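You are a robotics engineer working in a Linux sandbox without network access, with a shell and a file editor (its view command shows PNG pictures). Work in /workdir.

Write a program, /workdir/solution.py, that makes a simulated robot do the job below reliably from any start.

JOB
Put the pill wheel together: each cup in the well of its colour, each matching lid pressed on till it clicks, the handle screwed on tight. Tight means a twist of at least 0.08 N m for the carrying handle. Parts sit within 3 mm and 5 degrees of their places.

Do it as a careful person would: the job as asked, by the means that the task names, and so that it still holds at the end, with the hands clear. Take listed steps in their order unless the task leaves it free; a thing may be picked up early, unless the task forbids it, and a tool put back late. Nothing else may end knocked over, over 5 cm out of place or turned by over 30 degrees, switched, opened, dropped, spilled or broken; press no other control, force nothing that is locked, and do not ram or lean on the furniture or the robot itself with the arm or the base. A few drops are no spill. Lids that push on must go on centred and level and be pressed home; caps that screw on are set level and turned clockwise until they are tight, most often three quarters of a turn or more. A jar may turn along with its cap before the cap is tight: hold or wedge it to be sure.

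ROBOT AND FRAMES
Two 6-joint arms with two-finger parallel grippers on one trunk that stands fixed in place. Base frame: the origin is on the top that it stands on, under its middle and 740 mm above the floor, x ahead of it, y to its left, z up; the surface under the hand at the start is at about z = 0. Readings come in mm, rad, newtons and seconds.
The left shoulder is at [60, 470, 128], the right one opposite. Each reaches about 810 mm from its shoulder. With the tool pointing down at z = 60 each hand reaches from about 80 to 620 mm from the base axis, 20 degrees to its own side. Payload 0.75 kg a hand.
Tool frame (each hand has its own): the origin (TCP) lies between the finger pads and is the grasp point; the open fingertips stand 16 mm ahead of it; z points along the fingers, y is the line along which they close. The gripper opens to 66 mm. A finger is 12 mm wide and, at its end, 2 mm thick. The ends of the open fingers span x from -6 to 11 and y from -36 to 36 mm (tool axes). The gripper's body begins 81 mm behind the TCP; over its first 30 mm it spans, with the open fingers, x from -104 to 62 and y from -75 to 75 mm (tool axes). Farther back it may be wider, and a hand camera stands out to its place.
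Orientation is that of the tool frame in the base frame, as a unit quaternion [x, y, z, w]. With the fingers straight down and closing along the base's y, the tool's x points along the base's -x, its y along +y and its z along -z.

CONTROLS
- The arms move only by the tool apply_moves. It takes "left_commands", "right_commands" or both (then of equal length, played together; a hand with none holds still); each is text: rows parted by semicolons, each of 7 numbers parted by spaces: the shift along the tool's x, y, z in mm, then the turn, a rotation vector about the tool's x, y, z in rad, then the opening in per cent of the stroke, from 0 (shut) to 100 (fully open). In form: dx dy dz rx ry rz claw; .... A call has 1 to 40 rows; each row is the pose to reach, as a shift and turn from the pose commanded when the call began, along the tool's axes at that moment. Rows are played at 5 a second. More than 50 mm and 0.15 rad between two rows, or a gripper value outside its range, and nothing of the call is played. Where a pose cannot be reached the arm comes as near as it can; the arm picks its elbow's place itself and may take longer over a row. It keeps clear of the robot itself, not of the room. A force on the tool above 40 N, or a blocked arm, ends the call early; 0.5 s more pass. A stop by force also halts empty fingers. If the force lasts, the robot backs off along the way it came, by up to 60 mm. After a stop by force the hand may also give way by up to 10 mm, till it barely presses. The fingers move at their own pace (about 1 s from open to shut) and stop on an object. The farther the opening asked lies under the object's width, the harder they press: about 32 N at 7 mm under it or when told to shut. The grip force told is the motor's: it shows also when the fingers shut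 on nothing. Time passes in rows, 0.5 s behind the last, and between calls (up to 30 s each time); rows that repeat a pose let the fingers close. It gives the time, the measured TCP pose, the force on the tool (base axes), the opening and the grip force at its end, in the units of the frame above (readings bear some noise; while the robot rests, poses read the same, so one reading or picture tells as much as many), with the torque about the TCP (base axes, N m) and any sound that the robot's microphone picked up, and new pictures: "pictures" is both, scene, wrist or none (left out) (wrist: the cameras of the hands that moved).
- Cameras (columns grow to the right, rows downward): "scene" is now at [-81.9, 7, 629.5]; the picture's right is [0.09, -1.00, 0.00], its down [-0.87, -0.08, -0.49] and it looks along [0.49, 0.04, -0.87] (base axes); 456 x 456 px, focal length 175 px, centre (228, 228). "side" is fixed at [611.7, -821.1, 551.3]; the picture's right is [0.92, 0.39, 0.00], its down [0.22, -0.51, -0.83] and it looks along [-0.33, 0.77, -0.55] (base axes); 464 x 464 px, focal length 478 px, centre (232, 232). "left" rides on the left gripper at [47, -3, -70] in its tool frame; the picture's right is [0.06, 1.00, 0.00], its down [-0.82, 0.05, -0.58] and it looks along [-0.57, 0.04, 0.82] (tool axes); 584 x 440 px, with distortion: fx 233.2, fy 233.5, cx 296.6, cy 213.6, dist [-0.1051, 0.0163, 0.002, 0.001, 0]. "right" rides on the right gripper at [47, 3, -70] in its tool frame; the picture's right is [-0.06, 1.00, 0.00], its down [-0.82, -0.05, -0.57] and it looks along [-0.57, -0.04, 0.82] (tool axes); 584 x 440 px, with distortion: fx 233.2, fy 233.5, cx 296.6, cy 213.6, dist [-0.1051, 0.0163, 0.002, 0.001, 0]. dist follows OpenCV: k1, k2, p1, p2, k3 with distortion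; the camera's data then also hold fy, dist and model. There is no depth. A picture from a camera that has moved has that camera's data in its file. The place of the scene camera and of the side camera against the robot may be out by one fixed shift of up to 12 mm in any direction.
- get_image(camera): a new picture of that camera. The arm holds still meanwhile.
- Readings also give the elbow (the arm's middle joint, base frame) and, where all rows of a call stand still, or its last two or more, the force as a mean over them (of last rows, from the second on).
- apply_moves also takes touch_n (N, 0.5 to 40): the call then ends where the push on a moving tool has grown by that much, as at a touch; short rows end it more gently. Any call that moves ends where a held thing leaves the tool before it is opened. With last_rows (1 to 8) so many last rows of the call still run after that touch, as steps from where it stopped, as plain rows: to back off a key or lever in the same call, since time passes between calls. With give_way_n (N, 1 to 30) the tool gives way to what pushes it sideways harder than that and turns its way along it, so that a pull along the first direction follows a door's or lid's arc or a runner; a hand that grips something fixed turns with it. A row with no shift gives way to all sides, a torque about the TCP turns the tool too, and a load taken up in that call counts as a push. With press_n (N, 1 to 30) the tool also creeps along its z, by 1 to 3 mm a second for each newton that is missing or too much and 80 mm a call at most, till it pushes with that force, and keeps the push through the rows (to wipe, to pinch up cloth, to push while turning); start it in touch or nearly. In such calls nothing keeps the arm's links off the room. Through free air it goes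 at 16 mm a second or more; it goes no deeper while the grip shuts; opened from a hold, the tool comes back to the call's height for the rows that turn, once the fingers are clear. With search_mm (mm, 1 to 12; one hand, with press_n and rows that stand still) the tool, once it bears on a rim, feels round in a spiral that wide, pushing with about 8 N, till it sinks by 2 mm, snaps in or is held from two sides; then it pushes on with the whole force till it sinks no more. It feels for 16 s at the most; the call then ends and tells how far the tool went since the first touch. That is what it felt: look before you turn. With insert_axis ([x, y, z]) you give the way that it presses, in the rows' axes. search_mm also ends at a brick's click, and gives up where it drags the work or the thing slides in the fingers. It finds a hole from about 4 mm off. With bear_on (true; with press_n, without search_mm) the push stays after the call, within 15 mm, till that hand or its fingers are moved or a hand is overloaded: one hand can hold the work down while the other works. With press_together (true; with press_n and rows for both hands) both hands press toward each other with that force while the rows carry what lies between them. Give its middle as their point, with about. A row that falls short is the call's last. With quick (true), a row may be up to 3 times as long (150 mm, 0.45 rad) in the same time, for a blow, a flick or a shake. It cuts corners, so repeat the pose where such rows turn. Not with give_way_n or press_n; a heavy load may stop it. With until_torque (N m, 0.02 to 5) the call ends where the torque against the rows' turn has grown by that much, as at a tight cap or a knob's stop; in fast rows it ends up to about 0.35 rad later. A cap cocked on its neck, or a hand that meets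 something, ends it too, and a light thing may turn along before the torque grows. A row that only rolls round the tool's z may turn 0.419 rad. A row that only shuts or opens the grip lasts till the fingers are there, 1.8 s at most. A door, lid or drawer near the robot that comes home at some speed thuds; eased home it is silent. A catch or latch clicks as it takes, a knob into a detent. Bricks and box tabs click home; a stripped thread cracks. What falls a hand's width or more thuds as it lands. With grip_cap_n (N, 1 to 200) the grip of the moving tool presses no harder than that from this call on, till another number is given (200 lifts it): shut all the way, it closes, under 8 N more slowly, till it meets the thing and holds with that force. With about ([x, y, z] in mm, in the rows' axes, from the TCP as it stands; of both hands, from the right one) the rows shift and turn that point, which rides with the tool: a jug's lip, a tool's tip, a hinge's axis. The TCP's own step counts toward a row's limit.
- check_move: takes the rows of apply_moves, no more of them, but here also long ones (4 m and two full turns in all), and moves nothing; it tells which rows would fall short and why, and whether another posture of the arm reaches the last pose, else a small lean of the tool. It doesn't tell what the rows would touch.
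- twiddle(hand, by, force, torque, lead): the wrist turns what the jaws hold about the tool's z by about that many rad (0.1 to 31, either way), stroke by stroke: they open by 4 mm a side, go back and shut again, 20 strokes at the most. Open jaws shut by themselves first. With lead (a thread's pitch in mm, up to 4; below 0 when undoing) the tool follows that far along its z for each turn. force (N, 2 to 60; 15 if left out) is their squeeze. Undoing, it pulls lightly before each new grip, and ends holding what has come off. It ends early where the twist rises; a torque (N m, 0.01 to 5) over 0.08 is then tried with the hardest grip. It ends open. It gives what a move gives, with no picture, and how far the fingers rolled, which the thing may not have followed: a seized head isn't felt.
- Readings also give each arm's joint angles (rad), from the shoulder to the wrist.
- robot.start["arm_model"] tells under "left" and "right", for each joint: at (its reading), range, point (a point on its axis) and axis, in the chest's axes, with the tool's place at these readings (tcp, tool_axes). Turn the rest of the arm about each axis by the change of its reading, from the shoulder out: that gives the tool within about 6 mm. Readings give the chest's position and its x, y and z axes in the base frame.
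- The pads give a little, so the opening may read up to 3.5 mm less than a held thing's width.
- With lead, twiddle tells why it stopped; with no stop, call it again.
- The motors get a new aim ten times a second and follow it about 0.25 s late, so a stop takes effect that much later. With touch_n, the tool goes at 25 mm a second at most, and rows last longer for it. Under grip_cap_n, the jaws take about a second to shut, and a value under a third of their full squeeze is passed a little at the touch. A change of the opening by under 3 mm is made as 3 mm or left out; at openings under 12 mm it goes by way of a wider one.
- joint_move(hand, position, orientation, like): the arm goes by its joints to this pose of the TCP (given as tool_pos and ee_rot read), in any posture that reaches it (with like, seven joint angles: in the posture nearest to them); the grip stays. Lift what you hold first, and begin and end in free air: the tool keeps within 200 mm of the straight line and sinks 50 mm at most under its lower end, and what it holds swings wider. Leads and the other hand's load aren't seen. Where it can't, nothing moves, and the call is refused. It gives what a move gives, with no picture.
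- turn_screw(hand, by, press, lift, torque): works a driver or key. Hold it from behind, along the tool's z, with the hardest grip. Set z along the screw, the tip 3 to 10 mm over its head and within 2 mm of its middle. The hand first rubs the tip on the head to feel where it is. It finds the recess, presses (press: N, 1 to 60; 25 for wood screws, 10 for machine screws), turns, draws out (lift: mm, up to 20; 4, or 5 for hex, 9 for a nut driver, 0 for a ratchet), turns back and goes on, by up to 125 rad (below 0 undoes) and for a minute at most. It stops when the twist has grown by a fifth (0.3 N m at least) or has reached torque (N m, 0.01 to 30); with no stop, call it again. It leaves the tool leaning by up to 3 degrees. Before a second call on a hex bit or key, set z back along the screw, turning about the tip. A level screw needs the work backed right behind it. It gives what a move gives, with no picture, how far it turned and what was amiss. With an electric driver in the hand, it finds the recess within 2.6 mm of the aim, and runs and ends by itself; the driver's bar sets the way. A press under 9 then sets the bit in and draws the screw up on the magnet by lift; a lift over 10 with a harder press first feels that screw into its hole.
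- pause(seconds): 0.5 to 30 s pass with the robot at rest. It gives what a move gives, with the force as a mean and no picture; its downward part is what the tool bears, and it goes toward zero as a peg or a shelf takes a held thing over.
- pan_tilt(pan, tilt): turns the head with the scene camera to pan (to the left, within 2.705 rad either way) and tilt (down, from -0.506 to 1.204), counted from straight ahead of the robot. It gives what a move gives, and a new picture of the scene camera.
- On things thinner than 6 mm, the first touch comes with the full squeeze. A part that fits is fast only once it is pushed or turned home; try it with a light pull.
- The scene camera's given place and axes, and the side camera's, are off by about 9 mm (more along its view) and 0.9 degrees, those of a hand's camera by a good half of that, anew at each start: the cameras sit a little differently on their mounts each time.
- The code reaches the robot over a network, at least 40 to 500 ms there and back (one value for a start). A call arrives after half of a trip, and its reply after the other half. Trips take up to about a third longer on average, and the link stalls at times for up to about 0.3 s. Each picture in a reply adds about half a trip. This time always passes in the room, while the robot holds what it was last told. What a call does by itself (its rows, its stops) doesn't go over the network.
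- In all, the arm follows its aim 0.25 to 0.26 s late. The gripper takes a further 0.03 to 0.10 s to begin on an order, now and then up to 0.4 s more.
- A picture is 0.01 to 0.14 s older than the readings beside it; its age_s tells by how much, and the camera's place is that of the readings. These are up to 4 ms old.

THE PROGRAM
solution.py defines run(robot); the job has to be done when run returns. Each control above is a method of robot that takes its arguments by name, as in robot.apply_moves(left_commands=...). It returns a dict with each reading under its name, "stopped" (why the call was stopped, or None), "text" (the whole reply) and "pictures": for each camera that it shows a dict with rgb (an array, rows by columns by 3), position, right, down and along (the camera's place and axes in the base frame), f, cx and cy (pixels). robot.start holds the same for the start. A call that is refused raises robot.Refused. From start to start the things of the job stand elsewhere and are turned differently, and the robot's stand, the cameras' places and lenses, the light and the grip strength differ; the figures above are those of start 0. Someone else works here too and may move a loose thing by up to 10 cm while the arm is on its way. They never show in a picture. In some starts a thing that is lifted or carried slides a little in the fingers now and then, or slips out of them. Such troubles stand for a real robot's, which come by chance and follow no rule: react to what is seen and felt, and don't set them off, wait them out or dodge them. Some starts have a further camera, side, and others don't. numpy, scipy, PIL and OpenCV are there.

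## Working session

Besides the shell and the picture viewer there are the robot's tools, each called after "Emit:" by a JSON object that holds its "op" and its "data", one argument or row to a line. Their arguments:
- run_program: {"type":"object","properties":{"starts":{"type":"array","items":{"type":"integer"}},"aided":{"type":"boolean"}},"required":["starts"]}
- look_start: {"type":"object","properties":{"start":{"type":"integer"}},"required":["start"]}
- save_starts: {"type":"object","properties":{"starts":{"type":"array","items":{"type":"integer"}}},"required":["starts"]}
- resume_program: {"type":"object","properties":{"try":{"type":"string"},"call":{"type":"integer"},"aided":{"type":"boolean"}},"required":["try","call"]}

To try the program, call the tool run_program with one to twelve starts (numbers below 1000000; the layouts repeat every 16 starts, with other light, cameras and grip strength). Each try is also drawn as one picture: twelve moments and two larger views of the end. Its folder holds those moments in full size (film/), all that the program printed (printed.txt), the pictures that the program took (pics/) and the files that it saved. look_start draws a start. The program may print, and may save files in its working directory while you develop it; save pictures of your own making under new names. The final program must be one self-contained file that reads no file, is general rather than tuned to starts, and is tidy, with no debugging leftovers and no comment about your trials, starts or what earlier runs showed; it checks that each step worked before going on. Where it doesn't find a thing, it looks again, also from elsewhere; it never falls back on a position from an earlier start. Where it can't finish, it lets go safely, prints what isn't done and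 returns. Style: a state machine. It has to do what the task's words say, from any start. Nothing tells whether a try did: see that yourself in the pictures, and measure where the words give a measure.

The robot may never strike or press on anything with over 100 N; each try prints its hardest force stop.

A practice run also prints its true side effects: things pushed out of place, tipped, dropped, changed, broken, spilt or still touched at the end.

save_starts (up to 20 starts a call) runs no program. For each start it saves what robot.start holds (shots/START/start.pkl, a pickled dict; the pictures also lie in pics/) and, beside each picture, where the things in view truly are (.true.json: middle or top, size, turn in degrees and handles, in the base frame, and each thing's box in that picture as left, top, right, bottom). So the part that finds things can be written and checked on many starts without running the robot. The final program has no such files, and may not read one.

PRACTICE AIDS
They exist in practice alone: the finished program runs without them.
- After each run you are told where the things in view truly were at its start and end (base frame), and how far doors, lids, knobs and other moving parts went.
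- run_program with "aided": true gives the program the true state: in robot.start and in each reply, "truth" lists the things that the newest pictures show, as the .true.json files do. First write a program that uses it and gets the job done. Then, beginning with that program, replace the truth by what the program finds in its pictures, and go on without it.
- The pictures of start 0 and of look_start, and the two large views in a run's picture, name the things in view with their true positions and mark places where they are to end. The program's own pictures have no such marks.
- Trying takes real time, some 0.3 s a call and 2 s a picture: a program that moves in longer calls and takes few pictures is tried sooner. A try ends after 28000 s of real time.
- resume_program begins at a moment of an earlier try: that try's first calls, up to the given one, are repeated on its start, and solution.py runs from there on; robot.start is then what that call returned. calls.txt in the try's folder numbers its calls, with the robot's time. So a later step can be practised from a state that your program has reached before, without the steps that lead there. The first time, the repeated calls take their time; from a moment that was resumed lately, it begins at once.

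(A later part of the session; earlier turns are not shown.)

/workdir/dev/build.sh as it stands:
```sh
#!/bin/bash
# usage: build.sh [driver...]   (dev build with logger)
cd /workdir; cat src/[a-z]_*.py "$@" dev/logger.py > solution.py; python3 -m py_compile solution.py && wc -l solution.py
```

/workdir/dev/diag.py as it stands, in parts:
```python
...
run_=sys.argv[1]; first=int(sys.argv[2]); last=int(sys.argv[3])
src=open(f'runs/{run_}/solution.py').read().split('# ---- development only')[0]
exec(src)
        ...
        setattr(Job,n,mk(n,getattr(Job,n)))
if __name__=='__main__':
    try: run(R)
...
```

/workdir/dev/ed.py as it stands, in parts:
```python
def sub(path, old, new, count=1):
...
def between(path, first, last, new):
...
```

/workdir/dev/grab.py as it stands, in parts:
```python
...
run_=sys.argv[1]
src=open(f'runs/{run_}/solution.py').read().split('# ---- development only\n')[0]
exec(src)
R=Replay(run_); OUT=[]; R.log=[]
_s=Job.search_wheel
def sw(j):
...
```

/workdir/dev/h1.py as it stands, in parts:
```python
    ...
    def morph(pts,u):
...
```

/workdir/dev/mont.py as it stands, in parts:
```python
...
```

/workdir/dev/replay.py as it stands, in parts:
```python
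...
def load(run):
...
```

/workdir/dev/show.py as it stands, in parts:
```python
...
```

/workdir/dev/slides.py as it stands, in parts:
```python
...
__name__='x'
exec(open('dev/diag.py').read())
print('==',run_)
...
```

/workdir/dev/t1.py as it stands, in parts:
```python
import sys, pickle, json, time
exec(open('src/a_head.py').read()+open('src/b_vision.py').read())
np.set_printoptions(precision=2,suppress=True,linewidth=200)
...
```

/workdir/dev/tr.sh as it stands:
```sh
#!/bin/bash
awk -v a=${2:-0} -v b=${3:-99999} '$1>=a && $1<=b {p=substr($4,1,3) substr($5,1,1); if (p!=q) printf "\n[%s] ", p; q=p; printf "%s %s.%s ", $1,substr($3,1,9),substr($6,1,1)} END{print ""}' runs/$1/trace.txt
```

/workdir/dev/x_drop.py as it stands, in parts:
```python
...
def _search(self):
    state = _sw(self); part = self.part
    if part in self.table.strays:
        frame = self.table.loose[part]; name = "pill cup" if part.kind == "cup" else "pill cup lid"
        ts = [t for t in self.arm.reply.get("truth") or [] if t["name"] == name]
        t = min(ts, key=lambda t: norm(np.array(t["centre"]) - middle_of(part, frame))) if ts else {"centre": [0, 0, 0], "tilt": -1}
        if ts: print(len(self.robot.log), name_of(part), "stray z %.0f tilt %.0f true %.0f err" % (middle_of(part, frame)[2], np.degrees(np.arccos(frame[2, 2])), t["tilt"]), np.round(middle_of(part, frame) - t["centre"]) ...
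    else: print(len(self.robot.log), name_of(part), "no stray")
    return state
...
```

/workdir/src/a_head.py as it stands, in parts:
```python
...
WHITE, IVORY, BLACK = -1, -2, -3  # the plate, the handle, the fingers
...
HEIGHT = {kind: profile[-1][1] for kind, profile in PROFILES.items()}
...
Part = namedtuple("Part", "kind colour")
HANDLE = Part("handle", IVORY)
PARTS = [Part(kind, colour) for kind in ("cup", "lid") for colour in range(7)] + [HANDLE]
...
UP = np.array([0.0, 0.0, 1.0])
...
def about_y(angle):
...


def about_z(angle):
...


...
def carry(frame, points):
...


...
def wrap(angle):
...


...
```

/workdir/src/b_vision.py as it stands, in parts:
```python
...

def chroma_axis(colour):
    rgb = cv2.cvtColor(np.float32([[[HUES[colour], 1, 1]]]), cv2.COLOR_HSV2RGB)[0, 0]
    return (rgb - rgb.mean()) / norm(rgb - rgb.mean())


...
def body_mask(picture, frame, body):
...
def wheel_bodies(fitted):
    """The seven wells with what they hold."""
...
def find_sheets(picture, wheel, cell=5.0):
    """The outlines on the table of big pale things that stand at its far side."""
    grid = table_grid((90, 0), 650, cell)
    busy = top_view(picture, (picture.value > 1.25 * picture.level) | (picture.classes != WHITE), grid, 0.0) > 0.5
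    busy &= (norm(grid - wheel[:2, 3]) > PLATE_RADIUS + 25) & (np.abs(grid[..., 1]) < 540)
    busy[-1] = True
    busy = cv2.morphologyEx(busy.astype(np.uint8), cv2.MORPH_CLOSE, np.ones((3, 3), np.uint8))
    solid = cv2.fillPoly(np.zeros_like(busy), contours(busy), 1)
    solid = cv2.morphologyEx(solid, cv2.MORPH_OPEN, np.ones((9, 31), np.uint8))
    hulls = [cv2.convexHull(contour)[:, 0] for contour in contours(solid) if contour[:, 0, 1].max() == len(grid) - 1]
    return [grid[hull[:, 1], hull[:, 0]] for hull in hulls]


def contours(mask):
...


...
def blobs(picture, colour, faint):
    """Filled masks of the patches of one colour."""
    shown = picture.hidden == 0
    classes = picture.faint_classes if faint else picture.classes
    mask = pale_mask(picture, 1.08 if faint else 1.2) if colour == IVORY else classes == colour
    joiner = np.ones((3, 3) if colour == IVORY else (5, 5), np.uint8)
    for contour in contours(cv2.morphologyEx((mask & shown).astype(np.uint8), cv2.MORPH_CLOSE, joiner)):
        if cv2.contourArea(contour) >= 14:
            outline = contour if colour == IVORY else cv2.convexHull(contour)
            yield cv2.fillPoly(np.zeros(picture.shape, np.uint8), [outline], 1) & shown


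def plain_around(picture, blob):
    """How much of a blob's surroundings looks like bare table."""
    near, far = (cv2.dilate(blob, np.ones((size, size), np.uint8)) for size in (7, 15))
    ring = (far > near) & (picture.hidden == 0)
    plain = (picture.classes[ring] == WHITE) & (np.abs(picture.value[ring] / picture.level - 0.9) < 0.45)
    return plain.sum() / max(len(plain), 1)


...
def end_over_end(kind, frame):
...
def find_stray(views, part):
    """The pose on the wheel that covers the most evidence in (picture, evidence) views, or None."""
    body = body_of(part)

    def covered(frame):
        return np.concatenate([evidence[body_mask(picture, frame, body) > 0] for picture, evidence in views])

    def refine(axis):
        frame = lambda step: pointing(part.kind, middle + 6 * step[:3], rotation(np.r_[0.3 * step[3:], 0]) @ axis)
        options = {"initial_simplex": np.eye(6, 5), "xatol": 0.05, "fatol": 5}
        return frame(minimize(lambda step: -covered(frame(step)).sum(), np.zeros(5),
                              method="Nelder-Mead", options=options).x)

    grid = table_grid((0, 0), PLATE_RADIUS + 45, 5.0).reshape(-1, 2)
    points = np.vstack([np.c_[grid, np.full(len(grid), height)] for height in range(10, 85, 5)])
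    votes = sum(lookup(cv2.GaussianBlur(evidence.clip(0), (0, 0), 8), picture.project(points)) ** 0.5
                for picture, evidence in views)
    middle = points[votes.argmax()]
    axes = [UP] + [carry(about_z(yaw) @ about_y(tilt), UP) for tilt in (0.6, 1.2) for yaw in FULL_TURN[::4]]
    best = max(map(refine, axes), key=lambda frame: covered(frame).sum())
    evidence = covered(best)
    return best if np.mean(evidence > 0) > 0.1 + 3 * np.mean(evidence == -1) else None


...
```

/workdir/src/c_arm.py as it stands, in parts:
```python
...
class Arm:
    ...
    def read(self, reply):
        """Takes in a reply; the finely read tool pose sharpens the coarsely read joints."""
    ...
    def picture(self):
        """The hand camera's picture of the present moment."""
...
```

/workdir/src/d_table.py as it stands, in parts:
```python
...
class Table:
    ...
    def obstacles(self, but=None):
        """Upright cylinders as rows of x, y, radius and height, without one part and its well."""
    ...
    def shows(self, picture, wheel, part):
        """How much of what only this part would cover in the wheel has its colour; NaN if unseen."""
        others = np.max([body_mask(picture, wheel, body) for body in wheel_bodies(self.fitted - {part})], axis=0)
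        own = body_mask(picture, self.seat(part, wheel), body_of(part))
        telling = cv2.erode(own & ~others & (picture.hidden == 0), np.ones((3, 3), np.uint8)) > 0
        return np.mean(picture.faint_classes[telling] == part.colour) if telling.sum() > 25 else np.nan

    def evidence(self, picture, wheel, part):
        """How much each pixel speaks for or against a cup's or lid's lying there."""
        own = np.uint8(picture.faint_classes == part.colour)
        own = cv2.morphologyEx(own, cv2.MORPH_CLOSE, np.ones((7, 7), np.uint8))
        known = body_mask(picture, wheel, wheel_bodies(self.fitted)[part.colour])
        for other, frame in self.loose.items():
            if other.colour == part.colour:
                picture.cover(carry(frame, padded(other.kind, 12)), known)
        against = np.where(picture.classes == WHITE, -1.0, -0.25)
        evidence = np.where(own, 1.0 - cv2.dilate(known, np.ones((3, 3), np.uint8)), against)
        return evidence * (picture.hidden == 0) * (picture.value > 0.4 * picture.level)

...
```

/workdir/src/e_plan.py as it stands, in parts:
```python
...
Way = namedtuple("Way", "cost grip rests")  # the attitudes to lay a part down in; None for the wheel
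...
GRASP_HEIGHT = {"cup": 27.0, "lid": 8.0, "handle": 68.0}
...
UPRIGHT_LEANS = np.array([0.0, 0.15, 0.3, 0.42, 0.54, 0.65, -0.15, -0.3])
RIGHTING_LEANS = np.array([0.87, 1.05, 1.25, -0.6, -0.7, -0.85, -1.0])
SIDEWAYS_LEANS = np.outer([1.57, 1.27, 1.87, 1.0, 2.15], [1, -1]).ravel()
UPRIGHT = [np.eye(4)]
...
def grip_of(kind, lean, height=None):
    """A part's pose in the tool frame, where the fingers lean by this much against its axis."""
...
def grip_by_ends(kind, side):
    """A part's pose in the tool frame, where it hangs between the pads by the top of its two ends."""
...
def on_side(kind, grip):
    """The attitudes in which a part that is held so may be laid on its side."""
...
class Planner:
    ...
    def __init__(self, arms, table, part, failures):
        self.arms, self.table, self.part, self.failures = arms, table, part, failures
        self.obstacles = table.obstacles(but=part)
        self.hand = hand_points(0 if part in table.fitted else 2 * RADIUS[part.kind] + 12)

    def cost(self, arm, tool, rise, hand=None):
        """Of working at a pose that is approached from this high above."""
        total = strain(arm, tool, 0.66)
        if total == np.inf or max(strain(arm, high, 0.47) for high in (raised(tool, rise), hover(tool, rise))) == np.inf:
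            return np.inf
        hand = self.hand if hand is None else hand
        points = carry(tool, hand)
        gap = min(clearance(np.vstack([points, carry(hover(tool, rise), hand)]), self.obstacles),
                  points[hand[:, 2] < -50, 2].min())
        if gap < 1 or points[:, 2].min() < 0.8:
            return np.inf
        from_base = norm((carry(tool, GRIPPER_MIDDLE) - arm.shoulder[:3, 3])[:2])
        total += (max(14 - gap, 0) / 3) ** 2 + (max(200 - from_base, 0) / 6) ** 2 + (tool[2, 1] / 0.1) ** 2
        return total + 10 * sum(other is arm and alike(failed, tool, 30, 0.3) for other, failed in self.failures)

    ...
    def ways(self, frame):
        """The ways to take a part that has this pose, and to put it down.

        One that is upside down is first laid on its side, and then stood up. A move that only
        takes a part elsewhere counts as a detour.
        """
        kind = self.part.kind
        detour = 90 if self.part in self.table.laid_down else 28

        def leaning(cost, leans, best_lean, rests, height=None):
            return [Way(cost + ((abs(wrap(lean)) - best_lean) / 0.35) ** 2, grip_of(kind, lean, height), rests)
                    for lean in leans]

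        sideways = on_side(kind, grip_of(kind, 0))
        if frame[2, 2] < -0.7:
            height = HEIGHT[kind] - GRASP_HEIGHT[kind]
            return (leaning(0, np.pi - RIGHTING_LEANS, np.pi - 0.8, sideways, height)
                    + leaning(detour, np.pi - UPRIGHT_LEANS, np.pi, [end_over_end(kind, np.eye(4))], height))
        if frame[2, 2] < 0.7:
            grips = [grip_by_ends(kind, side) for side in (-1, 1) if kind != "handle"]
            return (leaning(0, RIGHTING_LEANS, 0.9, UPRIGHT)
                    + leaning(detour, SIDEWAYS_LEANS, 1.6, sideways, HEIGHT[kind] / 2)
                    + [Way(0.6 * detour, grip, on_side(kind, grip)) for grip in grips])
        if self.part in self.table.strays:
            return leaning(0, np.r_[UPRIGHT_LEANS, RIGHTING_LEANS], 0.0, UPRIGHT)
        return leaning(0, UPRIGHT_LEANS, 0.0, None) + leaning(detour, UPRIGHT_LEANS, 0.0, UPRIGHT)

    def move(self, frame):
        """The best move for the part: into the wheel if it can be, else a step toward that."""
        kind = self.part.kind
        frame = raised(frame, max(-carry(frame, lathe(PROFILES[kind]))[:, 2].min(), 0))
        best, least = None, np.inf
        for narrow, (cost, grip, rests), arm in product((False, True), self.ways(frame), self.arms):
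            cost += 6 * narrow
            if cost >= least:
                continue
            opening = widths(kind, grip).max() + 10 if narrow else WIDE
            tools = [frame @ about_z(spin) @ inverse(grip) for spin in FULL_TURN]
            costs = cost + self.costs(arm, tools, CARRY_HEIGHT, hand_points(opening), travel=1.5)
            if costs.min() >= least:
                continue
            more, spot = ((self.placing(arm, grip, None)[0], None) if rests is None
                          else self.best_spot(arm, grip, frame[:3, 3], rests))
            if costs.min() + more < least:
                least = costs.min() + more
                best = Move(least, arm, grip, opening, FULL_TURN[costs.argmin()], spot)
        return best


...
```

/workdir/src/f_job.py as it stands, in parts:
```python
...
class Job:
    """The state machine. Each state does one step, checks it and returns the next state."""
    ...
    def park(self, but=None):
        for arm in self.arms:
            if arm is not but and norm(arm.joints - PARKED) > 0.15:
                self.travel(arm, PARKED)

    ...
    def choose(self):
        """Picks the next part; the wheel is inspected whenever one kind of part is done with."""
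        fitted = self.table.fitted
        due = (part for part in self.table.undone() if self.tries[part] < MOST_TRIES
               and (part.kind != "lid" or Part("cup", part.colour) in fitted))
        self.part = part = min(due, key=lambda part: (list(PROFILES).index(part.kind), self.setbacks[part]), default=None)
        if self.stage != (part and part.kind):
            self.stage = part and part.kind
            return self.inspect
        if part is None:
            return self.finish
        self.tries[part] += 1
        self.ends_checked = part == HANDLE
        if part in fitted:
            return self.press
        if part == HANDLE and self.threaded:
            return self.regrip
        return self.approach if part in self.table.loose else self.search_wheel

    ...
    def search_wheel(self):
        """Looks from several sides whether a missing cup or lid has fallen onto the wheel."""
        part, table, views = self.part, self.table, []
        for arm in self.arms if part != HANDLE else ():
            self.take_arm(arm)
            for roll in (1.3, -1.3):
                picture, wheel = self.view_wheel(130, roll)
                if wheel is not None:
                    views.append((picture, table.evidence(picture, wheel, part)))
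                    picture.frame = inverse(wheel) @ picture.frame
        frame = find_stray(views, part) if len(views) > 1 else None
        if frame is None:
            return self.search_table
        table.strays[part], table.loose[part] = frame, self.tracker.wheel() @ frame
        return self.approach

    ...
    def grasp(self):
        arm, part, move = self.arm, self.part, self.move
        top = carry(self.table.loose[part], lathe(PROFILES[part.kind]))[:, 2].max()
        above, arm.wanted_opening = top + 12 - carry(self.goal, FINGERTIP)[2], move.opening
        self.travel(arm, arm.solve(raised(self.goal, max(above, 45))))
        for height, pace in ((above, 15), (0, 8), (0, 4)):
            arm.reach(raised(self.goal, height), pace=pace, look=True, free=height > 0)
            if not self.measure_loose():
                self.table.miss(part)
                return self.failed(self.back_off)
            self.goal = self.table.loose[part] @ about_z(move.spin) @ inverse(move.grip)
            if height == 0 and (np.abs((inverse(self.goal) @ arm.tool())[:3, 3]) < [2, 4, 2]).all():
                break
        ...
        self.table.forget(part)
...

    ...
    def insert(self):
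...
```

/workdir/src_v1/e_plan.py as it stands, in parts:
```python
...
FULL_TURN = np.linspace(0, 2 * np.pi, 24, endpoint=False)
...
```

```bash
cd /workdir && python3 - <<'E'
import sys; sys.path.insert(0,'dev')
from ed import *
between('e_plan.py','''        kind = self.part.kind
        detour = 90''','    def move(self, frame):','''        def leaning(leans, best_lean, rests, height=None):
            return [Way(((abs(wrap(lean)) - best_lean) / 0.35) ** 2, grip_of(kind, lean, height), rests)
                    for lean in leans]

        def dearer(ways, cost):
            return [way._replace(cost=way.cost + cost) for way in ways]

        kind = self.part.kind
        sideways, low = on_side(kind, grip_of(kind, 0)), HEIGHT[kind] - GRASP_HEIGHT[kind]
        upright, righting = leaning(UPRIGHT_LEANS, 0.0, UPRIGHT), leaning(RIGHTING_LEANS, 0.9, UPRIGHT)
        end_grips = [grip_by_ends(kind, side) for side in (-1, 1) if kind != "handle"]
        level = [Way(0, grip, on_side(kind, grip)) for grip in end_grips]
        level += dearer(leaning(SIDEWAYS_LEANS, 1.6, sideways, HEIGHT[kind] / 2), 4)
        toppling = leaning(np.pi - RIGHTING_LEANS, np.pi - 0.8, sideways, low)
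        inverted = leaning(np.pi - UPRIGHT_LEANS, np.pi, [end_over_end(kind, np.eye(4))], low)
        if self.part in self.table.strays:
            return upright + righting + dearer(level + toppling, 8) + dearer(inverted, 16)
        detour = 90 if self.part in self.table.laid_down else 24
        if frame[2, 2] > 0.7:
            return leaning(UPRIGHT_LEANS, 0.0, None) + dearer(upright, detour)
        return righting + dearer(level, detour) if frame[2, 2] > -0.7 else toppling + dearer(inverted, detour)

''')
sub('e_plan.py','''        self.obstacles = table.obstacles(but=part)
''','''        self.obstacles = table.obstacles(but=part)
        self.least_gap = -3 if part in table.strays else 1  # among the cups the fingers may have to brush past
''')
sub('e_plan.py','if gap < 1 or points','if gap < self.least_gap or points')
sub('e_plan.py','.max() + 10 if narrow','.max() + 8 if narrow')
sub('f_job.py','< [2, 4, 2]','< [2, 3, 2]')
between('d_table.py','    def evidence(self','        for other, frame in self.loose.items():','''    def evidence(self, picture, wheel, part):
        """How much each pixel speaks for or against the part's lying there."""
        wells = [body_mask(picture, wheel, body) for body in wheel_bodies(self.fitted)]
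        if part == HANDLE:  # it stands out only in front of the wells
            own, known = morph(picture.classes == WHITE, cv2.MORPH_OPEN, 9), 1 - np.max(wells, axis=0)
        else:
            own, known = morph(picture.faint_classes == part.colour, cv2.MORPH_CLOSE, 7), wells[part.colour]
''')
sub('d_table.py','1.0 - cv2.dilate(known, np.ones((3, 3), np.uint8))','1.0 - morph(known, cv2.MORPH_DILATE, 3)')
sub('d_table.py','cv2.erode(own & ~others & (picture.hidden == 0), np.ones((3, 3), np.uint8)) > 0','morph(own & ~others & (picture.hidden == 0), cv2.MORPH_ERODE, 3) > 0')
sub('b_vision.py','''def chroma_axis(''','''def morph(mask, operation, rows, columns=None):
    return cv2.morphologyEx(mask.astype(np.uint8), operation, np.ones((rows, columns or rows), np.uint8))


def chroma_axis(''')
sub('b_vision.py','busy = cv2.morphologyEx(busy.astype(np.uint8), cv2.MORPH_CLOSE, np.ones((3, 3), np.uint8))','busy = morph(busy, cv2.MORPH_CLOSE, 3)')
sub('b_vision.py','''    solid = cv2.fillPoly(np.zeros_like(busy), contours(busy), 1)
    solid = cv2.morphologyEx(solid, cv2.MORPH_OPEN, np.ones((9, 31), np.uint8))
''','''    solid = morph(cv2.fillPoly(np.zeros_like(busy), contours(busy), 1), cv2.MORPH_OPEN, 9, 31)
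''')
sub('b_vision.py','''    joiner = np.ones((3, 3) if colour == IVORY else (5, 5), np.uint8)
    for contour in contours(cv2.morphologyEx((mask & shown).astype(np.uint8), cv2.MORPH_CLOSE, joiner)):''','''    for contour in contours(morph(mask & shown, cv2.MORPH_CLOSE, 3 if colour == IVORY else 5)):''')
sub('b_vision.py','(cv2.dilate(blob, np.ones((size, size), np.uint8)) for size in (7, 15))','(morph(blob, cv2.MORPH_DILATE, size) for size in (7, 15))')
sub('b_vision.py','''    axes = [UP] + [carry(about_z(yaw) @ about_y(tilt), UP) for tilt in (0.6, 1.2) for yaw in FULL_TURN[::4]]
''','''    tilts = (0.6, 1.2, 1.8, 2.6) if part == HANDLE else (0.6, 1.2)
    axes = [UP] + [carry(about_z(yaw) @ about_y(tilt), UP) for tilt in tilts for yaw in FULL_TURN[::4]]
''')
sub('f_job.py','''               and (part.kind != "lid" or Part("cup", part.colour) in fitted))
''','''               and (part.kind != "lid" or Part("cup", part.colour) in fitted)
               and (part != HANDLE or set(self.table.strays) <= {HANDLE}))
''')
E
python3 dev/t12.py | cut -c1-32 | tr '\n' ';'; grep -n "handle" runs/027_start63/trace.txt | head -3
cat > dev/x_handle.py <<'E'


# ---- development only: begin with the wheel full, drop the handle several times
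_init = Job.__init__
def _begin(self, robot):
    _init(self, robot); self.table.fitted = set(PARTS) - {HANDLE}; self.stage = "handle"
Job.__init__ = _begin
class _Again(set):
    left = 6
    def add(self, part):
        self.left -= 1
        if self.left == 0: set.add(self, part)
_dropped = _Again()
_DROP, _SEED, MOST_TRIES = {HANDLE}, 0, 45
E
bash dev/build.sh dev/x_drop.py dev/x_handle.py
```

```text
51 509 r 34 z 31 tilt 59 54 2.6 ;51 529 r 25 z 28 tilt 22 23 4.5 ;51 763 r 31 z 29 tilt 47 38 2.8 ;51 785 r 12 z 27 tilt 31 26 5.5 ;52 878 r 26 z 32 tilt 90 19 -0.2;52 1105 r 15 z 21 tilt 11 23 2.0;53 516 r 18 z 25 tilt 18 19 3.9 ;54 784 r 53 z 38 tilt 82 19 9.8 ;54 986 r 25 z 23 tilt 9 40 -0.6 ;54 1007 r 25 z 26 tilt 27 38 -2.;110:405 t748 inspect handle right
111:408 t762 approach handle left
112:410 t771 grasp handle right
2063 solution.py
```

Emit:
{"op": "resume_program", "data": {
  "try": "runs/027_start63",
  "call": 404,
  "aided": true
}}

```text
start 63: the program ran to its end; ended at 748 s after 0 calls; force stops 0; side effects: none; picture: runs/030_start63/film.png
truly, at the start (base frame, mm): pill wheel middle [270.0, 0.0, 11.0], turned -90.0 degrees; pill cup middle [102.0, 70.0, 20.0], turned -21.0 degrees; pill cup middle [430.0, 188.0, 20.0], turned -71.0 degrees; pill cup middle [113.0, 343.0, 20.0], turned -119.0 degrees; pill cup middle [193.0, 372.0, 20.0], turned -132.0 degrees; pill cup middle [231.0, 164.0, 20.0], turned -92.0 degrees; pill cup middle [421.0, 32.0, 20.0], turned -58.0 degrees; pill cup middle [362.0, 337.0, 20.0], turned -167.0 degrees; pill cup lid middle [358.0, -444.0, 7.0], turned 54.0 degrees; pill cup lid middle [59.0, -134.0, 7.0], turned 56.0 degrees; pill cup lid middle [241.0, -263.0, 7.0], turned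 -117.0 degrees; pill cup lid middle [318.0, -335.0, 7.0], turned 5.0 degrees; pill cup lid middle [98.0, -208.0, 7.0], turned -66.0 degrees; pill cup lid middle [366.0, -211.0, 7.0], turned -20.0 degrees; pill cup lid middle [435.0, -111.0, 7.0], turned 54.0 degrees; carrying handle middle [213.0, -440.0, 16.0], turned 29.0 degrees
truly, at the end (base frame, mm): pill wheel middle [270.0, 1.0, 11.0], turned -90.0 degrees; pill cup middle [204.0, 1.0, 29.0], turned -25.0 degrees; pill cup middle [229.0, 53.0, 29.0], turned -138.0 degrees; pill cup middle [285.0, 66.0, 29.0], turned -82.0 degrees; pill cup middle [330.0, 30.0, 29.0], turned -107.0 degrees; pill cup middle [330.0, -27.0, 29.0], turned -128.0 degrees; pill cup middle [285.0, -63.0, 29.0], turned -119.0 degrees; pill cup middle [229.0, -50.0, 29.0], turned -168.0 degrees; pill cup lid middle [204.0, 1.0, 47.0], turned 130.0 degrees; pill cup lid middle [229.0, 53.0, 47.0], turned 27.0 degrees; pill cup lid middle [285.0, 66.0, 47.0], turned 32.0 degrees; pill cup lid middle [330.0, 30.0, 47.0], turned -100.0 degrees; pill cup lid middle [330.0, -27.0, 47.0], turned 8.0 degrees; pill cup lid middle [285.0, -63.0, 47.0], turned -32.0 degrees; pill cup lid middle [229.0, -50.0, 47.0], turned 7.0 degrees; carrying handle middle [213.0, -440.0, 16.0], turned 29.0 degrees
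Traceback (most recent call last):
  File "solution.py", line 2057, in run
    _run(logged)
    ~~~~^^^^^^^^
  File "solution.py", line 1956, in run
    job = Job(robot)
  File "solution.py", line 2010, in _begin
    _init(self, robot); self.table.fitted = set(PARTS) - {HANDLE}; self.stage = "handle"
    ~~~~~^^^^^^^^^^^^^
  File "solution.py", line 1340, in __init__
    self.arms = [Arm(robot, name) for name in ("left", "right")]
                 ~~~^^^^^^^^^^^^^
  File "solution.py", line 666, in __init__
    self.mount = inverse(self.stated(self.joints)) @ Picture.stated_frame(start["pictures"][name])
                                                                          ~~~~~~~~~~~~~~~~~^^^^^^
KeyError: 'left'

calls 1 cpu 0 {}
```

```bash
cd /workdir && python3 - <<'E'
s=open('dev/x_handle.py').read()
s=s.replace('''    _init(self, robot); self''','''    robot.start["pictures"] = {n: robot._robot.get_image(camera=n)["pictures"][n] for n in ("left", "right")} if hasattr(robot, "__dict__") and "_robot" in vars(robot) else robot.start["pictures"]
    _init(self, robot); self''')
open('dev/x_handle.py','w').write(s)
s=open('dev/x_drop.py').read()
s=s.replace('name = "pill cup" if part.kind == "cup" else "pill cup lid"','name = {"cup": "pill cup", "lid": "pill cup lid", "handle": "carrying handle"}[part.kind]')
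open('dev/x_drop.py','w').write(s)
import sys; sys.path.insert(0,'dev')
from ed import *
sub('f_job.py','for arm in self.arms if part != HANDLE else ():','for arm in self.arms:')
sub('f_job.py','whether a missing cup or lid has fallen','whether a missing part has fallen')
E
bash dev/build.sh dev/x_drop.py dev/x_handle.py
```

```text
2064 solution.py
```

Emit:
{"op": "resume_program", "data": {
  "try": "runs/027_start63",
  "call": 404,
  "aided": true
}}

```text
start 63: the program ran to its end; ended at 1595 s after 234 calls; force stops 7, the hardest at 56 N; side effects: none; picture: runs/031_start63/film.png
truly, at the start (base frame, mm): pill wheel middle [270.0, 0.0, 11.0], turned -90.0 degrees; pill cup middle [102.0, 70.0, 20.0], turned -21.0 degrees; pill cup middle [430.0, 188.0, 20.0], turned -71.0 degrees; pill cup middle [113.0, 343.0, 20.0], turned -119.0 degrees; pill cup middle [193.0, 372.0, 20.0], turned -132.0 degrees; pill cup middle [231.0, 164.0, 20.0], turned -92.0 degrees; pill cup middle [421.0, 32.0, 20.0], turned -58.0 degrees; pill cup middle [362.0, 337.0, 20.0], turned -167.0 degrees; pill cup lid middle [358.0, -444.0, 7.0], turned 54.0 degrees; pill cup lid middle [59.0, -134.0, 7.0], turned 56.0 degrees; pill cup lid middle [241.0, -263.0, 7.0], turned -117.0 degrees; pill cup lid middle [318.0, -335.0, 7.0], turned 5.0 degrees; pill cup lid middle [98.0, -208.0, 7.0], turned -66.0 degrees; pill cup lid middle [366.0, -211.0, 7.0], turned -20.0 degrees; pill cup lid middle [435.0, -111.0, 7.0], turned 54.0 degrees; carrying handle middle [213.0, -440.0, 16.0], turned 29.0 degrees
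truly, at the end (base frame, mm): pill wheel middle [270.0, 1.0, 11.0], turned -90.0 degrees; pill cup middle [204.0, 1.0, 29.0], turned -25.0 degrees; pill cup middle [229.0, 53.0, 29.0], turned -138.0 degrees; pill cup middle [285.0, 66.0, 29.0], turned -82.0 degrees; pill cup middle [330.0, 30.0, 29.0], turned -107.0 degrees; pill cup middle [330.0, -27.0, 29.0], turned -128.0 degrees; pill cup middle [285.0, -63.0, 29.0], turned -119.0 degrees; pill cup middle [229.0, -50.0, 29.0], turned -168.0 degrees; pill cup lid middle [204.0, 1.0, 47.0], turned 130.0 degrees; pill cup lid middle [229.0, 53.0, 47.0], turned 27.0 degrees; pill cup lid middle [285.0, 66.0, 47.0], turned 32.0 degrees; pill cup lid middle [330.0, 30.0, 47.0], turned -100.0 degrees; pill cup lid middle [330.0, -27.0, 47.0], turned 8.0 degrees; pill cup lid middle [285.0, -63.0, 47.0], turned -32.0 degrees; pill cup lid middle [229.0, -50.0, 47.0], turned 7.0 degrees; carrying handle middle [213.0, -440.0, 16.0], turned 29.0 degrees
Interrupted in grasp: stopped in row 8 (right hand): the force on the tool passed its limit at 45 N (the readings are from after the stop); the commanded pose is now the measured one
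Interrupted in grasp: stopped in row 7 (right hand): the force on the tool passed its limit at 55 N (the readings are from after the stop); the commanded pose is now the measured one
Interrupted in grasp: stopped in row 8 (right hand): the force on the tool passed its limit at 44 N (the readings are from after the stop); the commanded pose is now the measured one
Interrupted in grasp: stopped in row 7 (right hand): the force on the tool passed its limit at 51 N (the readings are from after the stop); the commanded pose is now the measured one
Interrupted in grasp: stopped in row 9 (right hand): the force on the tool passed its limit at 49 N (the readings are from after the stop); the commanded pose is now the measured one
Interrupted in grasp: stopped in row 7 (right hand): the force on the tool passed its limit at 56 N (the readings are from after the stop); the commanded pose is now the measured one
Interrupted in grasp: stopped in row 9 (right hand): the force on the tool passed its limit at 44 N (the readings are from after the stop); the commanded pose is now the measured one
Not done: handle
calls 233 cpu 195 {'prepare': 1, 'calibrate': 1, 'survey': 9, 'approach': 45, 'grasp': 7, 'recover': 7, 'back_off': 7, 'inspect': 1, 'finish': 1}
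```

```bash
cd /workdir && bash dev/tr.sh 031_start63 0 75 && python3 - <<'E'
import sys; sys.path.insert(0,'dev')
from replay import *
from scipy.spatial.transform import Rotation as Ro
L=load('031_start63')
for i in range(12,40):
    n,k,r=L[i]
    R=Ro.from_quat(r['right_ee_rot']).as_matrix()
    print(i,n[:5],list(k)[0][:5],np.round(r['right_tool_pos']),'z',R[:,2].round(2),r['right_gripper_width'],np.round(r['right_contact_force']),str(r.get('stopped'))[:20])
E
python3 dev/show.py 031_start63 /tmp/a.png 4 0.75 14 15 16 17 18 19 20 21
```

```text
[NonN] 1 prepare. 4 calibrate. 
[Nonr] 12 survey. 
[hanr] 13 approach. 14 grasp. 17 recover. 17 back_off. 19 survey. 22 approach. 23 grasp. 26 recover. 26 back_off. 28 survey. 31 approach. 32 grasp. 35 recover. 35 back_off. 37 survey. 40 approach. 42 grasp. 45 recover. 45 back_off. 47 survey. 50 approach. 52 grasp. 55 recover. 55 back_off. 57 survey. 60 approach. 64 approach. 65 grasp. 68 recover. 68 back_off. 70 survey. 73 approach. 74 grasp. 
12 pan_t pan [ 355. -471.  257.] z [ 0.14  0.   -0.99] 65.7 [4. 1. 2.] None
13 apply right [ 235. -436.   82.] z [-0.28 -0.16 -0.95] 57.8 [ 1. -0.  1.] None
14 apply right [ 221. -439.   57.] z [-0.28 -0.14 -0.95] 57.8 [ 0. -0.  2.] None
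15 apply right [ 219. -438.   42.] z [-0.28 -0.13 -0.95] 57.8 [0. 1. 2.] None
16 apply right [ 220. -438.   18.] z [-0.28 -0.14 -0.95] 57.4 [1. 2. 4.] stopped in row 8 (ri
17 apply right [ 218. -438.   19.] z [-0.29 -0.15 -0.94] 57.8 [ 0. -0. -2.] None
18 apply right [ 230. -433.   80.] z [-0.29 -0.14 -0.95] 57.8 [ 1. -0. -2.] None
19 joint hand [ 230. -433.   80.] z [-0.29 -0.14 -0.95] 57.8 [ 0. -0.  2.] None
20 apply right [ 355. -470.  256.] z [ 0.14 -0.   -0.99] 57.8 [ 0.  0. -2.] None
21 pan_t pan [ 355. -470.  256.] z [ 0.14 -0.   -0.99] 57.8 [ 1.  1. -3.] None
22 apply right [ 244. -429.   79.] z [-0.49 -0.28 -0.82] 57.8 [0. 0. 1.] None
23 apply right [ 220. -440.   56.] z [-0.6  -0.06 -0.8 ] 57.8 [ 1. -0.  2.] None
24 apply right [ 220. -441.   43.] z [-0.6  -0.06 -0.8 ] 57.8 [0. 0. 2.] None
25 apply right [ 220. -438.   25.] z [-0.6  -0.07 -0.8 ] 57.1 [2. 2. 5.] stopped in row 7 (ri
26 apply right [ 218. -438.   26.] z [-0.61 -0.07 -0.79] 57.8 [-1. -1. -1.] None
27 apply right [ 242. -435.   80.] z [-0.6  -0.07 -0.79] 57.8 [ 0. -1. -3.] None
28 joint hand [ 242. -435.   80.] z [-0.6  -0.07 -0.79] 57.8 [0. 1. 2.] None
29 apply right [ 355. -470.  256.] z [ 0.14  0.   -0.99] 57.8 [ 1. -0. -1.] None
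30 pan_t pan [ 355. -470.  256.] z [ 0.14  0.   -0.99] 57.8 [ 1.  0. -1.] None
31 apply right [ 222. -442.   85.] z [-0.03  0.   -1.  ] 57.8 [4. 1. 0.] None
32 apply right [ 220. -436.   57.] z [-0.03 -0.   -1.  ] 57.8 [ 0. -1.  3.] None
33 apply right [ 220. -437.   44.] z [-0.03  0.   -1.  ] 57.8 [ 1. -0.  2.] None
34 apply right [ 221. -438.   16.] z [-0.03 -0.   -1.  ] 57.8 [ 1. -0.  3.] stopped in row 8 (ri
35 apply right [ 219. -438.   16.] z [-0.04 -0.01 -1.  ] 57.8 [-0.  0. -4.] None
36 apply right [ 223. -437.   82.] z [-0.04 -0.   -1.  ] 57.8 [-0.  0. -3.] None
37 joint hand [ 223. -437.   82.] z [-0.04 -0.01 -1.  ] 57.8 [ 0. -0.  2.] None
38 apply right [ 356. -469.  255.] z [ 0.14 -0.   -0.99] 57.8 [-3.  1. -2.] None
39 pan_t pan [ 356. -469.  255.] z [ 0.14 -0.   -0.99] 57.8 [-4. -1. -3.] None
```

View /tmp/a.png

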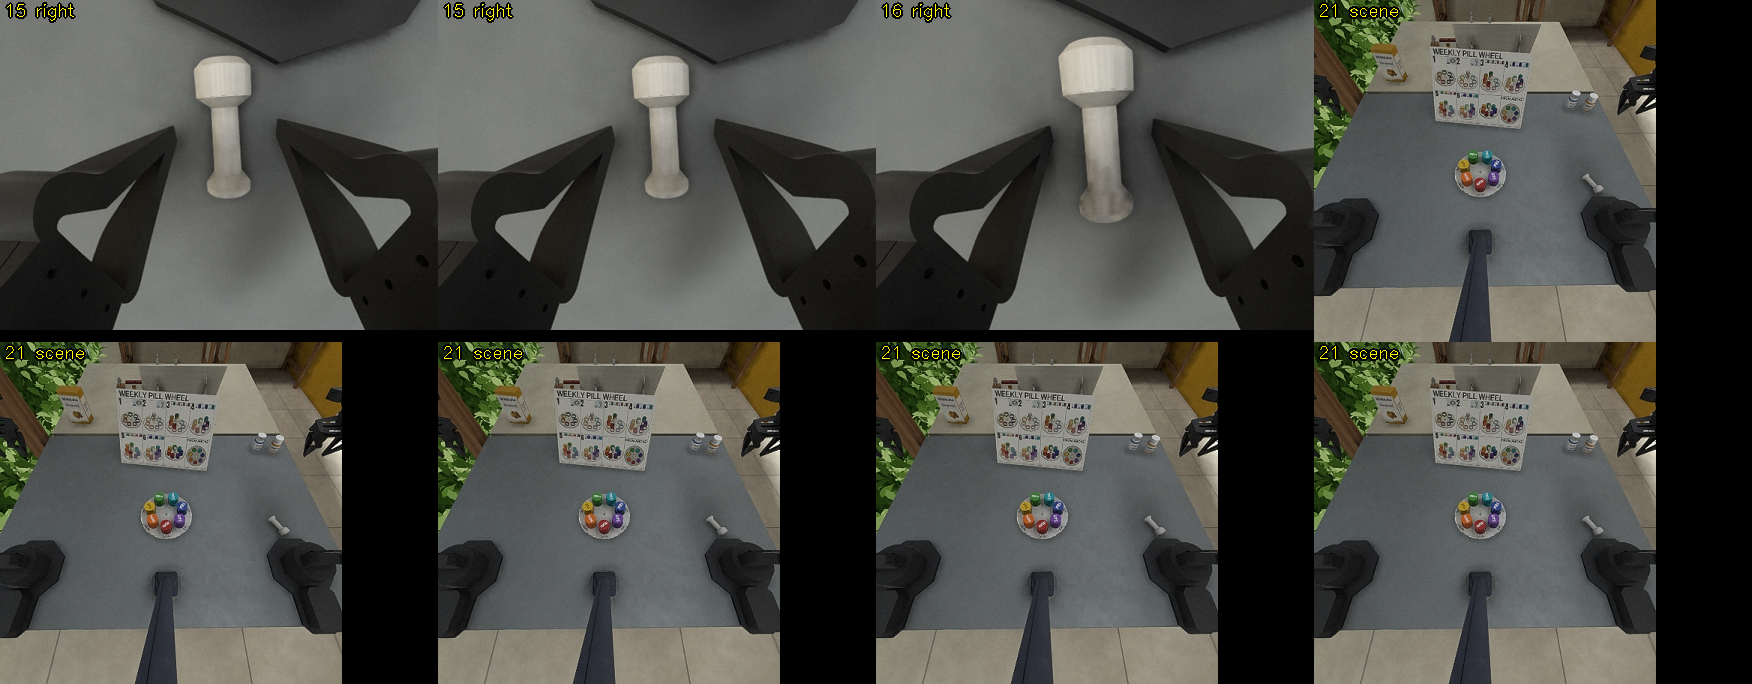

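```bash
cd /workdir && cat > /tmp/r.py <<'E'
import sys; sys.argv=['x','031_start63','1','36']
src_=open('dev/diag.py').read().replace("split('# ---- development only')[0]","split('# ---- development only\\n')[0]").replace("if __name__=='__main__':","R.log=[]\nif 1:")
exec(src_)
np.set_printoptions(precision=3,suppress=True,floatmode='maxprec'); print(J[0].arms[1].errors, J[0].arms[1].mount[:3,3], J[0].arms[0].errors)
E
python3 /tmp/r.py 2>&1 | sed 's/  */ /g' | cut -c1-170; python3 - <<'E'
import sys; sys.path.insert(0,'dev')
from replay import *
L=load('031_start63'); print(L[16][2]['text'][:1500]); print(L[16][1])
E
```

```text
== calibrate None
 5 l n19 tool [284.0 -1.2 136.9] F [-2.6 4.3 -0.5] op 66.0 
 fit wheel r12 sup 0.06 n 21 step [-3.6 6.6 -8.8] [-0.8 1.9 0.2]
 fit wheel r20 sup 0.90 n 381 step [ -2.1 8.0 -26.7] [0.4 0.4 2.0]
 6 l n11 tool [263.5 -28.6 107.4] F [-0.1 1.0 1.5] op 66.0 
 fit wheel r12 sup 0.79 n 325 step [4.2 2.2 0.0] [-0.1 0.5 0.5]
 7 l n29 tool [347.8 468.5 258.4] F [3.8 0.9 0.7] op 66.0 
 8 r n19 tool [272.6 19.1 136.4] F [-2.5 -6.5 -0.5] op 65.7 
 fit wheel r12 sup 0.10 n 33 step [-1.5 1.2 -5.0] [1.2 1.1 0.6]
 fit wheel r20 sup 0.94 n 345 step [ -5.9 -4.7 -37.4] [ 3.8 -1.2 1.5]
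 9 r n11 tool [305.0 14.4 105.0] F [-0.1 0.1 1.4] op 65.7 
 fit wheel r12 sup 0.77 n 342 step [-6.8 3.4 -1.0] [-0.5 0.3 0.2]
 10 r n27 tool [ 350.9 -468.9 267.8] F [3.9 0.1 1.4] op 65.7 
== survey None
== approach handle
 13 r n11 tool [ 237.4 -435.3 88.7] F [ 1.2 -0.5 1.2] op 57.8 
 fit part r14 sup 0.99 n 108 step [ 8.6 -1.9 0.4] [-1.9 0.3 -0.0]
 fit part r14 sup 0.99 n 108 step [ 8.6 -3.6 3.0] [ 2.7 0.3 -0.0]
 fit part r14 sup 0.64 n 70 step [-8.0 -7.2 -1.7] [-2.6 -0.3 -0.0]
== grasp handle
 14 r n 3 tool [ 223.8 -437.2 63.6] F [ 0.5 -0.4 2.2] op 57.8 
 15 r n 3 tool [ 222.8 -437.0 49.1] F [0.5 0.8 2.5] op 57.8 
 fit part r14 sup 0.94 n 135 step [ 1.5 0.1 -1.4] [-0.0 -0.3 0.0]
 16 r n 8 tool [ 224.3 -436.0 24.3] F [1.3 1.6 4.5] op 57.4 stopped in row 8 (right hand): the force on the tool passed its limit at 45 N (the readings are from after the
== recover handle
== back_off handle
 17 r n 4 tool [ 222.2 -436.6 25.0] F [ 0.1 -0.1 -2.3] op 57.8 
 18 r n 8 tool [ 232.7 -431.8 87.6] F [ 1.2 -0.1 -2.1] op 57.8 
== survey handle
 20 r n11 tool [ 350.5 -468.1 266.5] F [ 0.2 0.1 -2.4] op 57.8 
== approach handle
 22 r n12 tool [ 246.3 -427.8 86.2] F [0.4 0.1 1.3] op 57.8 
 fit part r14 sup 1.00 n 106 step [ 5.6 -1.5 1.8] [-1.8 0.3 -0.0]
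 fit part r14 sup 1.00 n 106 step [ 5.6 -3.4 6.6] [2.8 0.3 0.0]
 fit part r14 sup 0.64 n 67 step [-8.3 -7.4 -6.1] [-2.8 -0.0 -0.0]
== grasp handle
 23 r n 5 tool [ 223.2 -439.6 62.9] F [ 1.3 -0.4 2.5] op 57.8 
 24 r n 3 tool [ 223.5 -440.1 49.9] F [0.4 0.4 2.2] op 57.8 
 fit part r14 sup 0.96 n 135 step [ 1.5 -4.8 -1.1] [-0.0 -0.1 0.0]
 25 r n 8 tool [ 224.1 -436.7 31.7] F [2.2 2.2 4.6] op 57.1 stopped in row 7 (right hand): the force on the tool passed its limit at 55 N (the readings are from after the
== recover handle
== back_off handle
 26 r n 4 tool [ 222.6 -437.0 32.8] F [-1.4 -1.1 -1.3] op 57.8 
 27 r n 8 tool [ 244.1 -434.2 87.3] F [ 0.3 -0.7 -3.4] op 57.8 
== survey handle
 29 r n13 tool [ 350.8 -468.1 266.5] F [ 0.8 -0.1 -1.4] op 57.8 
== approach handle
 31 r n10 tool [ 224.1 -441.2 91.5] F [3.7 0.9 0.3] op 57.8 
 fit part r14 sup 0.99 n 111 step [10.0 -2.0 -1.8] [-2.0 -0.2 -0.0]
 fit part r14 sup 0.99 n 111 step [10.0 -8.3 -1.3] [-2.0 -0.2 -0.0]
 fit part r14 sup 0.59 n 66 step [-6.5 -5.4 1.4] [ 2.1 -0.3 -0.0]
== grasp handle
 32 r n 3 tool [ 222.9 -434.8 64.0] F [ 0.0 -1.1 2.8] op 57.8 
 33 r n 3 tool [ 223.4 -435.6 50.3] F [ 0.7 -0.5 1.9] op 57.8 
 fit part r14 sup 0.95 n 139 step [ 1.1 0.3 -1.1] [-0.0 -0.4 0.0]
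 34 r n 8 tool [ 225.8 -435.8 22.7] F [ 0.9 -0.4 2.8] op 57.8 stopped in row 8 (right hand): the force on the tool passed its limit at 44 N (the readings are from after t
== recover handle
== back_off handle
 35 r n 4 tool [ 223.1 -436.4 22.8] F [-0.5 0.2 -3.5] op 57.8 
 36 r n 8 tool [ 225.0 -435.7 89.1] F [-0.1 0.2 -3.4] op 57.8 
== survey handle
Interrupted in grasp: stopped in row 8 (right hand): the force on the tool passed its limit at 45 N (the readings are from after the stop); the commanded pose is now the 
Interrupted in grasp: stopped in row 7 (right hand): the force on the tool passed its limit at 55 N (the readings are from after the stop); the commanded pose is now the 
Interrupted in grasp: stopped in row 8 (right hand): the force on the tool passed its limit at 44 N (the readings are from after the stop); the commanded pose is now the 
End('end')
[ 0.01 -0.028 -0.008 -0.006 0.009 -0.004 -6.626 -2.888 13.613 -0.004 -0.002 -0.004] [ 46.548 3.639 -71.268] [ 0.027 -0.011 0.002 -0.001 0.031 0.013 -7.179 4.279 4.55 0.00
t: 793.7
left_tool_pos: [355.2, 469.2, 255.5]
left_ee_rot: [0.003, 0.997, 0.0, 0.072]
left_contact_force: [0.9, -1.1, 1.9]
left_torque: [-0.02, 0.1, 0.0]
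left_gripper_width: 66.0
left_gripper_force: 0.1
left_joint angles: [0.002, -0.304, 0.0, 1.803, 0.002, 1.497, -0.005]
left_elbow: [27.1, 470.1, 432.0]
right_tool_pos: [219.8, -437.8, 18.1]
right_ee_rot: [-0.229, 0.96, -0.036, -0.156]
right_contact_force: [1.3, 1.6, 4.5]
right_torque: [-0.1, -0.27, 0.08]
right_gripper_width: 57.4
right_gripper_force: 0.1
right_joint angles: [0.272, -0.108, 0.0, 2.529, -0.07, 1.038, -0.15]
right_elbow: [86.0, -463.0, 433.1]
right joints allow a turn about the tool's z of: [3.142, -2.793]
chest position: [0.1, -0.1, 128.0]
chest axes: [[1.0, 0.0, 0.0001], [0.0, 1.0, -0.0001], [-0.0001, 0.0001, 1.0]]
head pan, tilt: [0.0, 1.051]
stops so far: 1, the hardest at 45 N
stopped in row 8 (right hand): the force on the tool passed its limit at 45 N (the readings are from after the stop); the commanded pose is now the measured one
{'right_commands': '-0.12556 -0.39562 0.44277 0.00134 -0.00088 -0.00092 87.87879;-3.01670 -0.59994 7.70962 0.00320 0.00091 -0.00203 87.87879;-5.40090 -0.70689 14.31154 0.00475 0.00249 -0.00316 87.87879;-7.32146 -0.74033 20.14919 0.00602 0.00385 -0.00424 87.87879;-8.81116 -0.72449 25.08743 0.00701 0.00499 -0.00522 87.87879;-9.87892 -0.68483 28.90418 0.00773 0.00585 -0.00601 87.87879;-10.43250 -0.65308 30.99227 0.00810 0.00631 -0.00646 87.87879;-10.43250 -0.65308 30.99227 0.00810 0.00631 -0.00646 87.87879', 'pictures': 'wrist'}
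```

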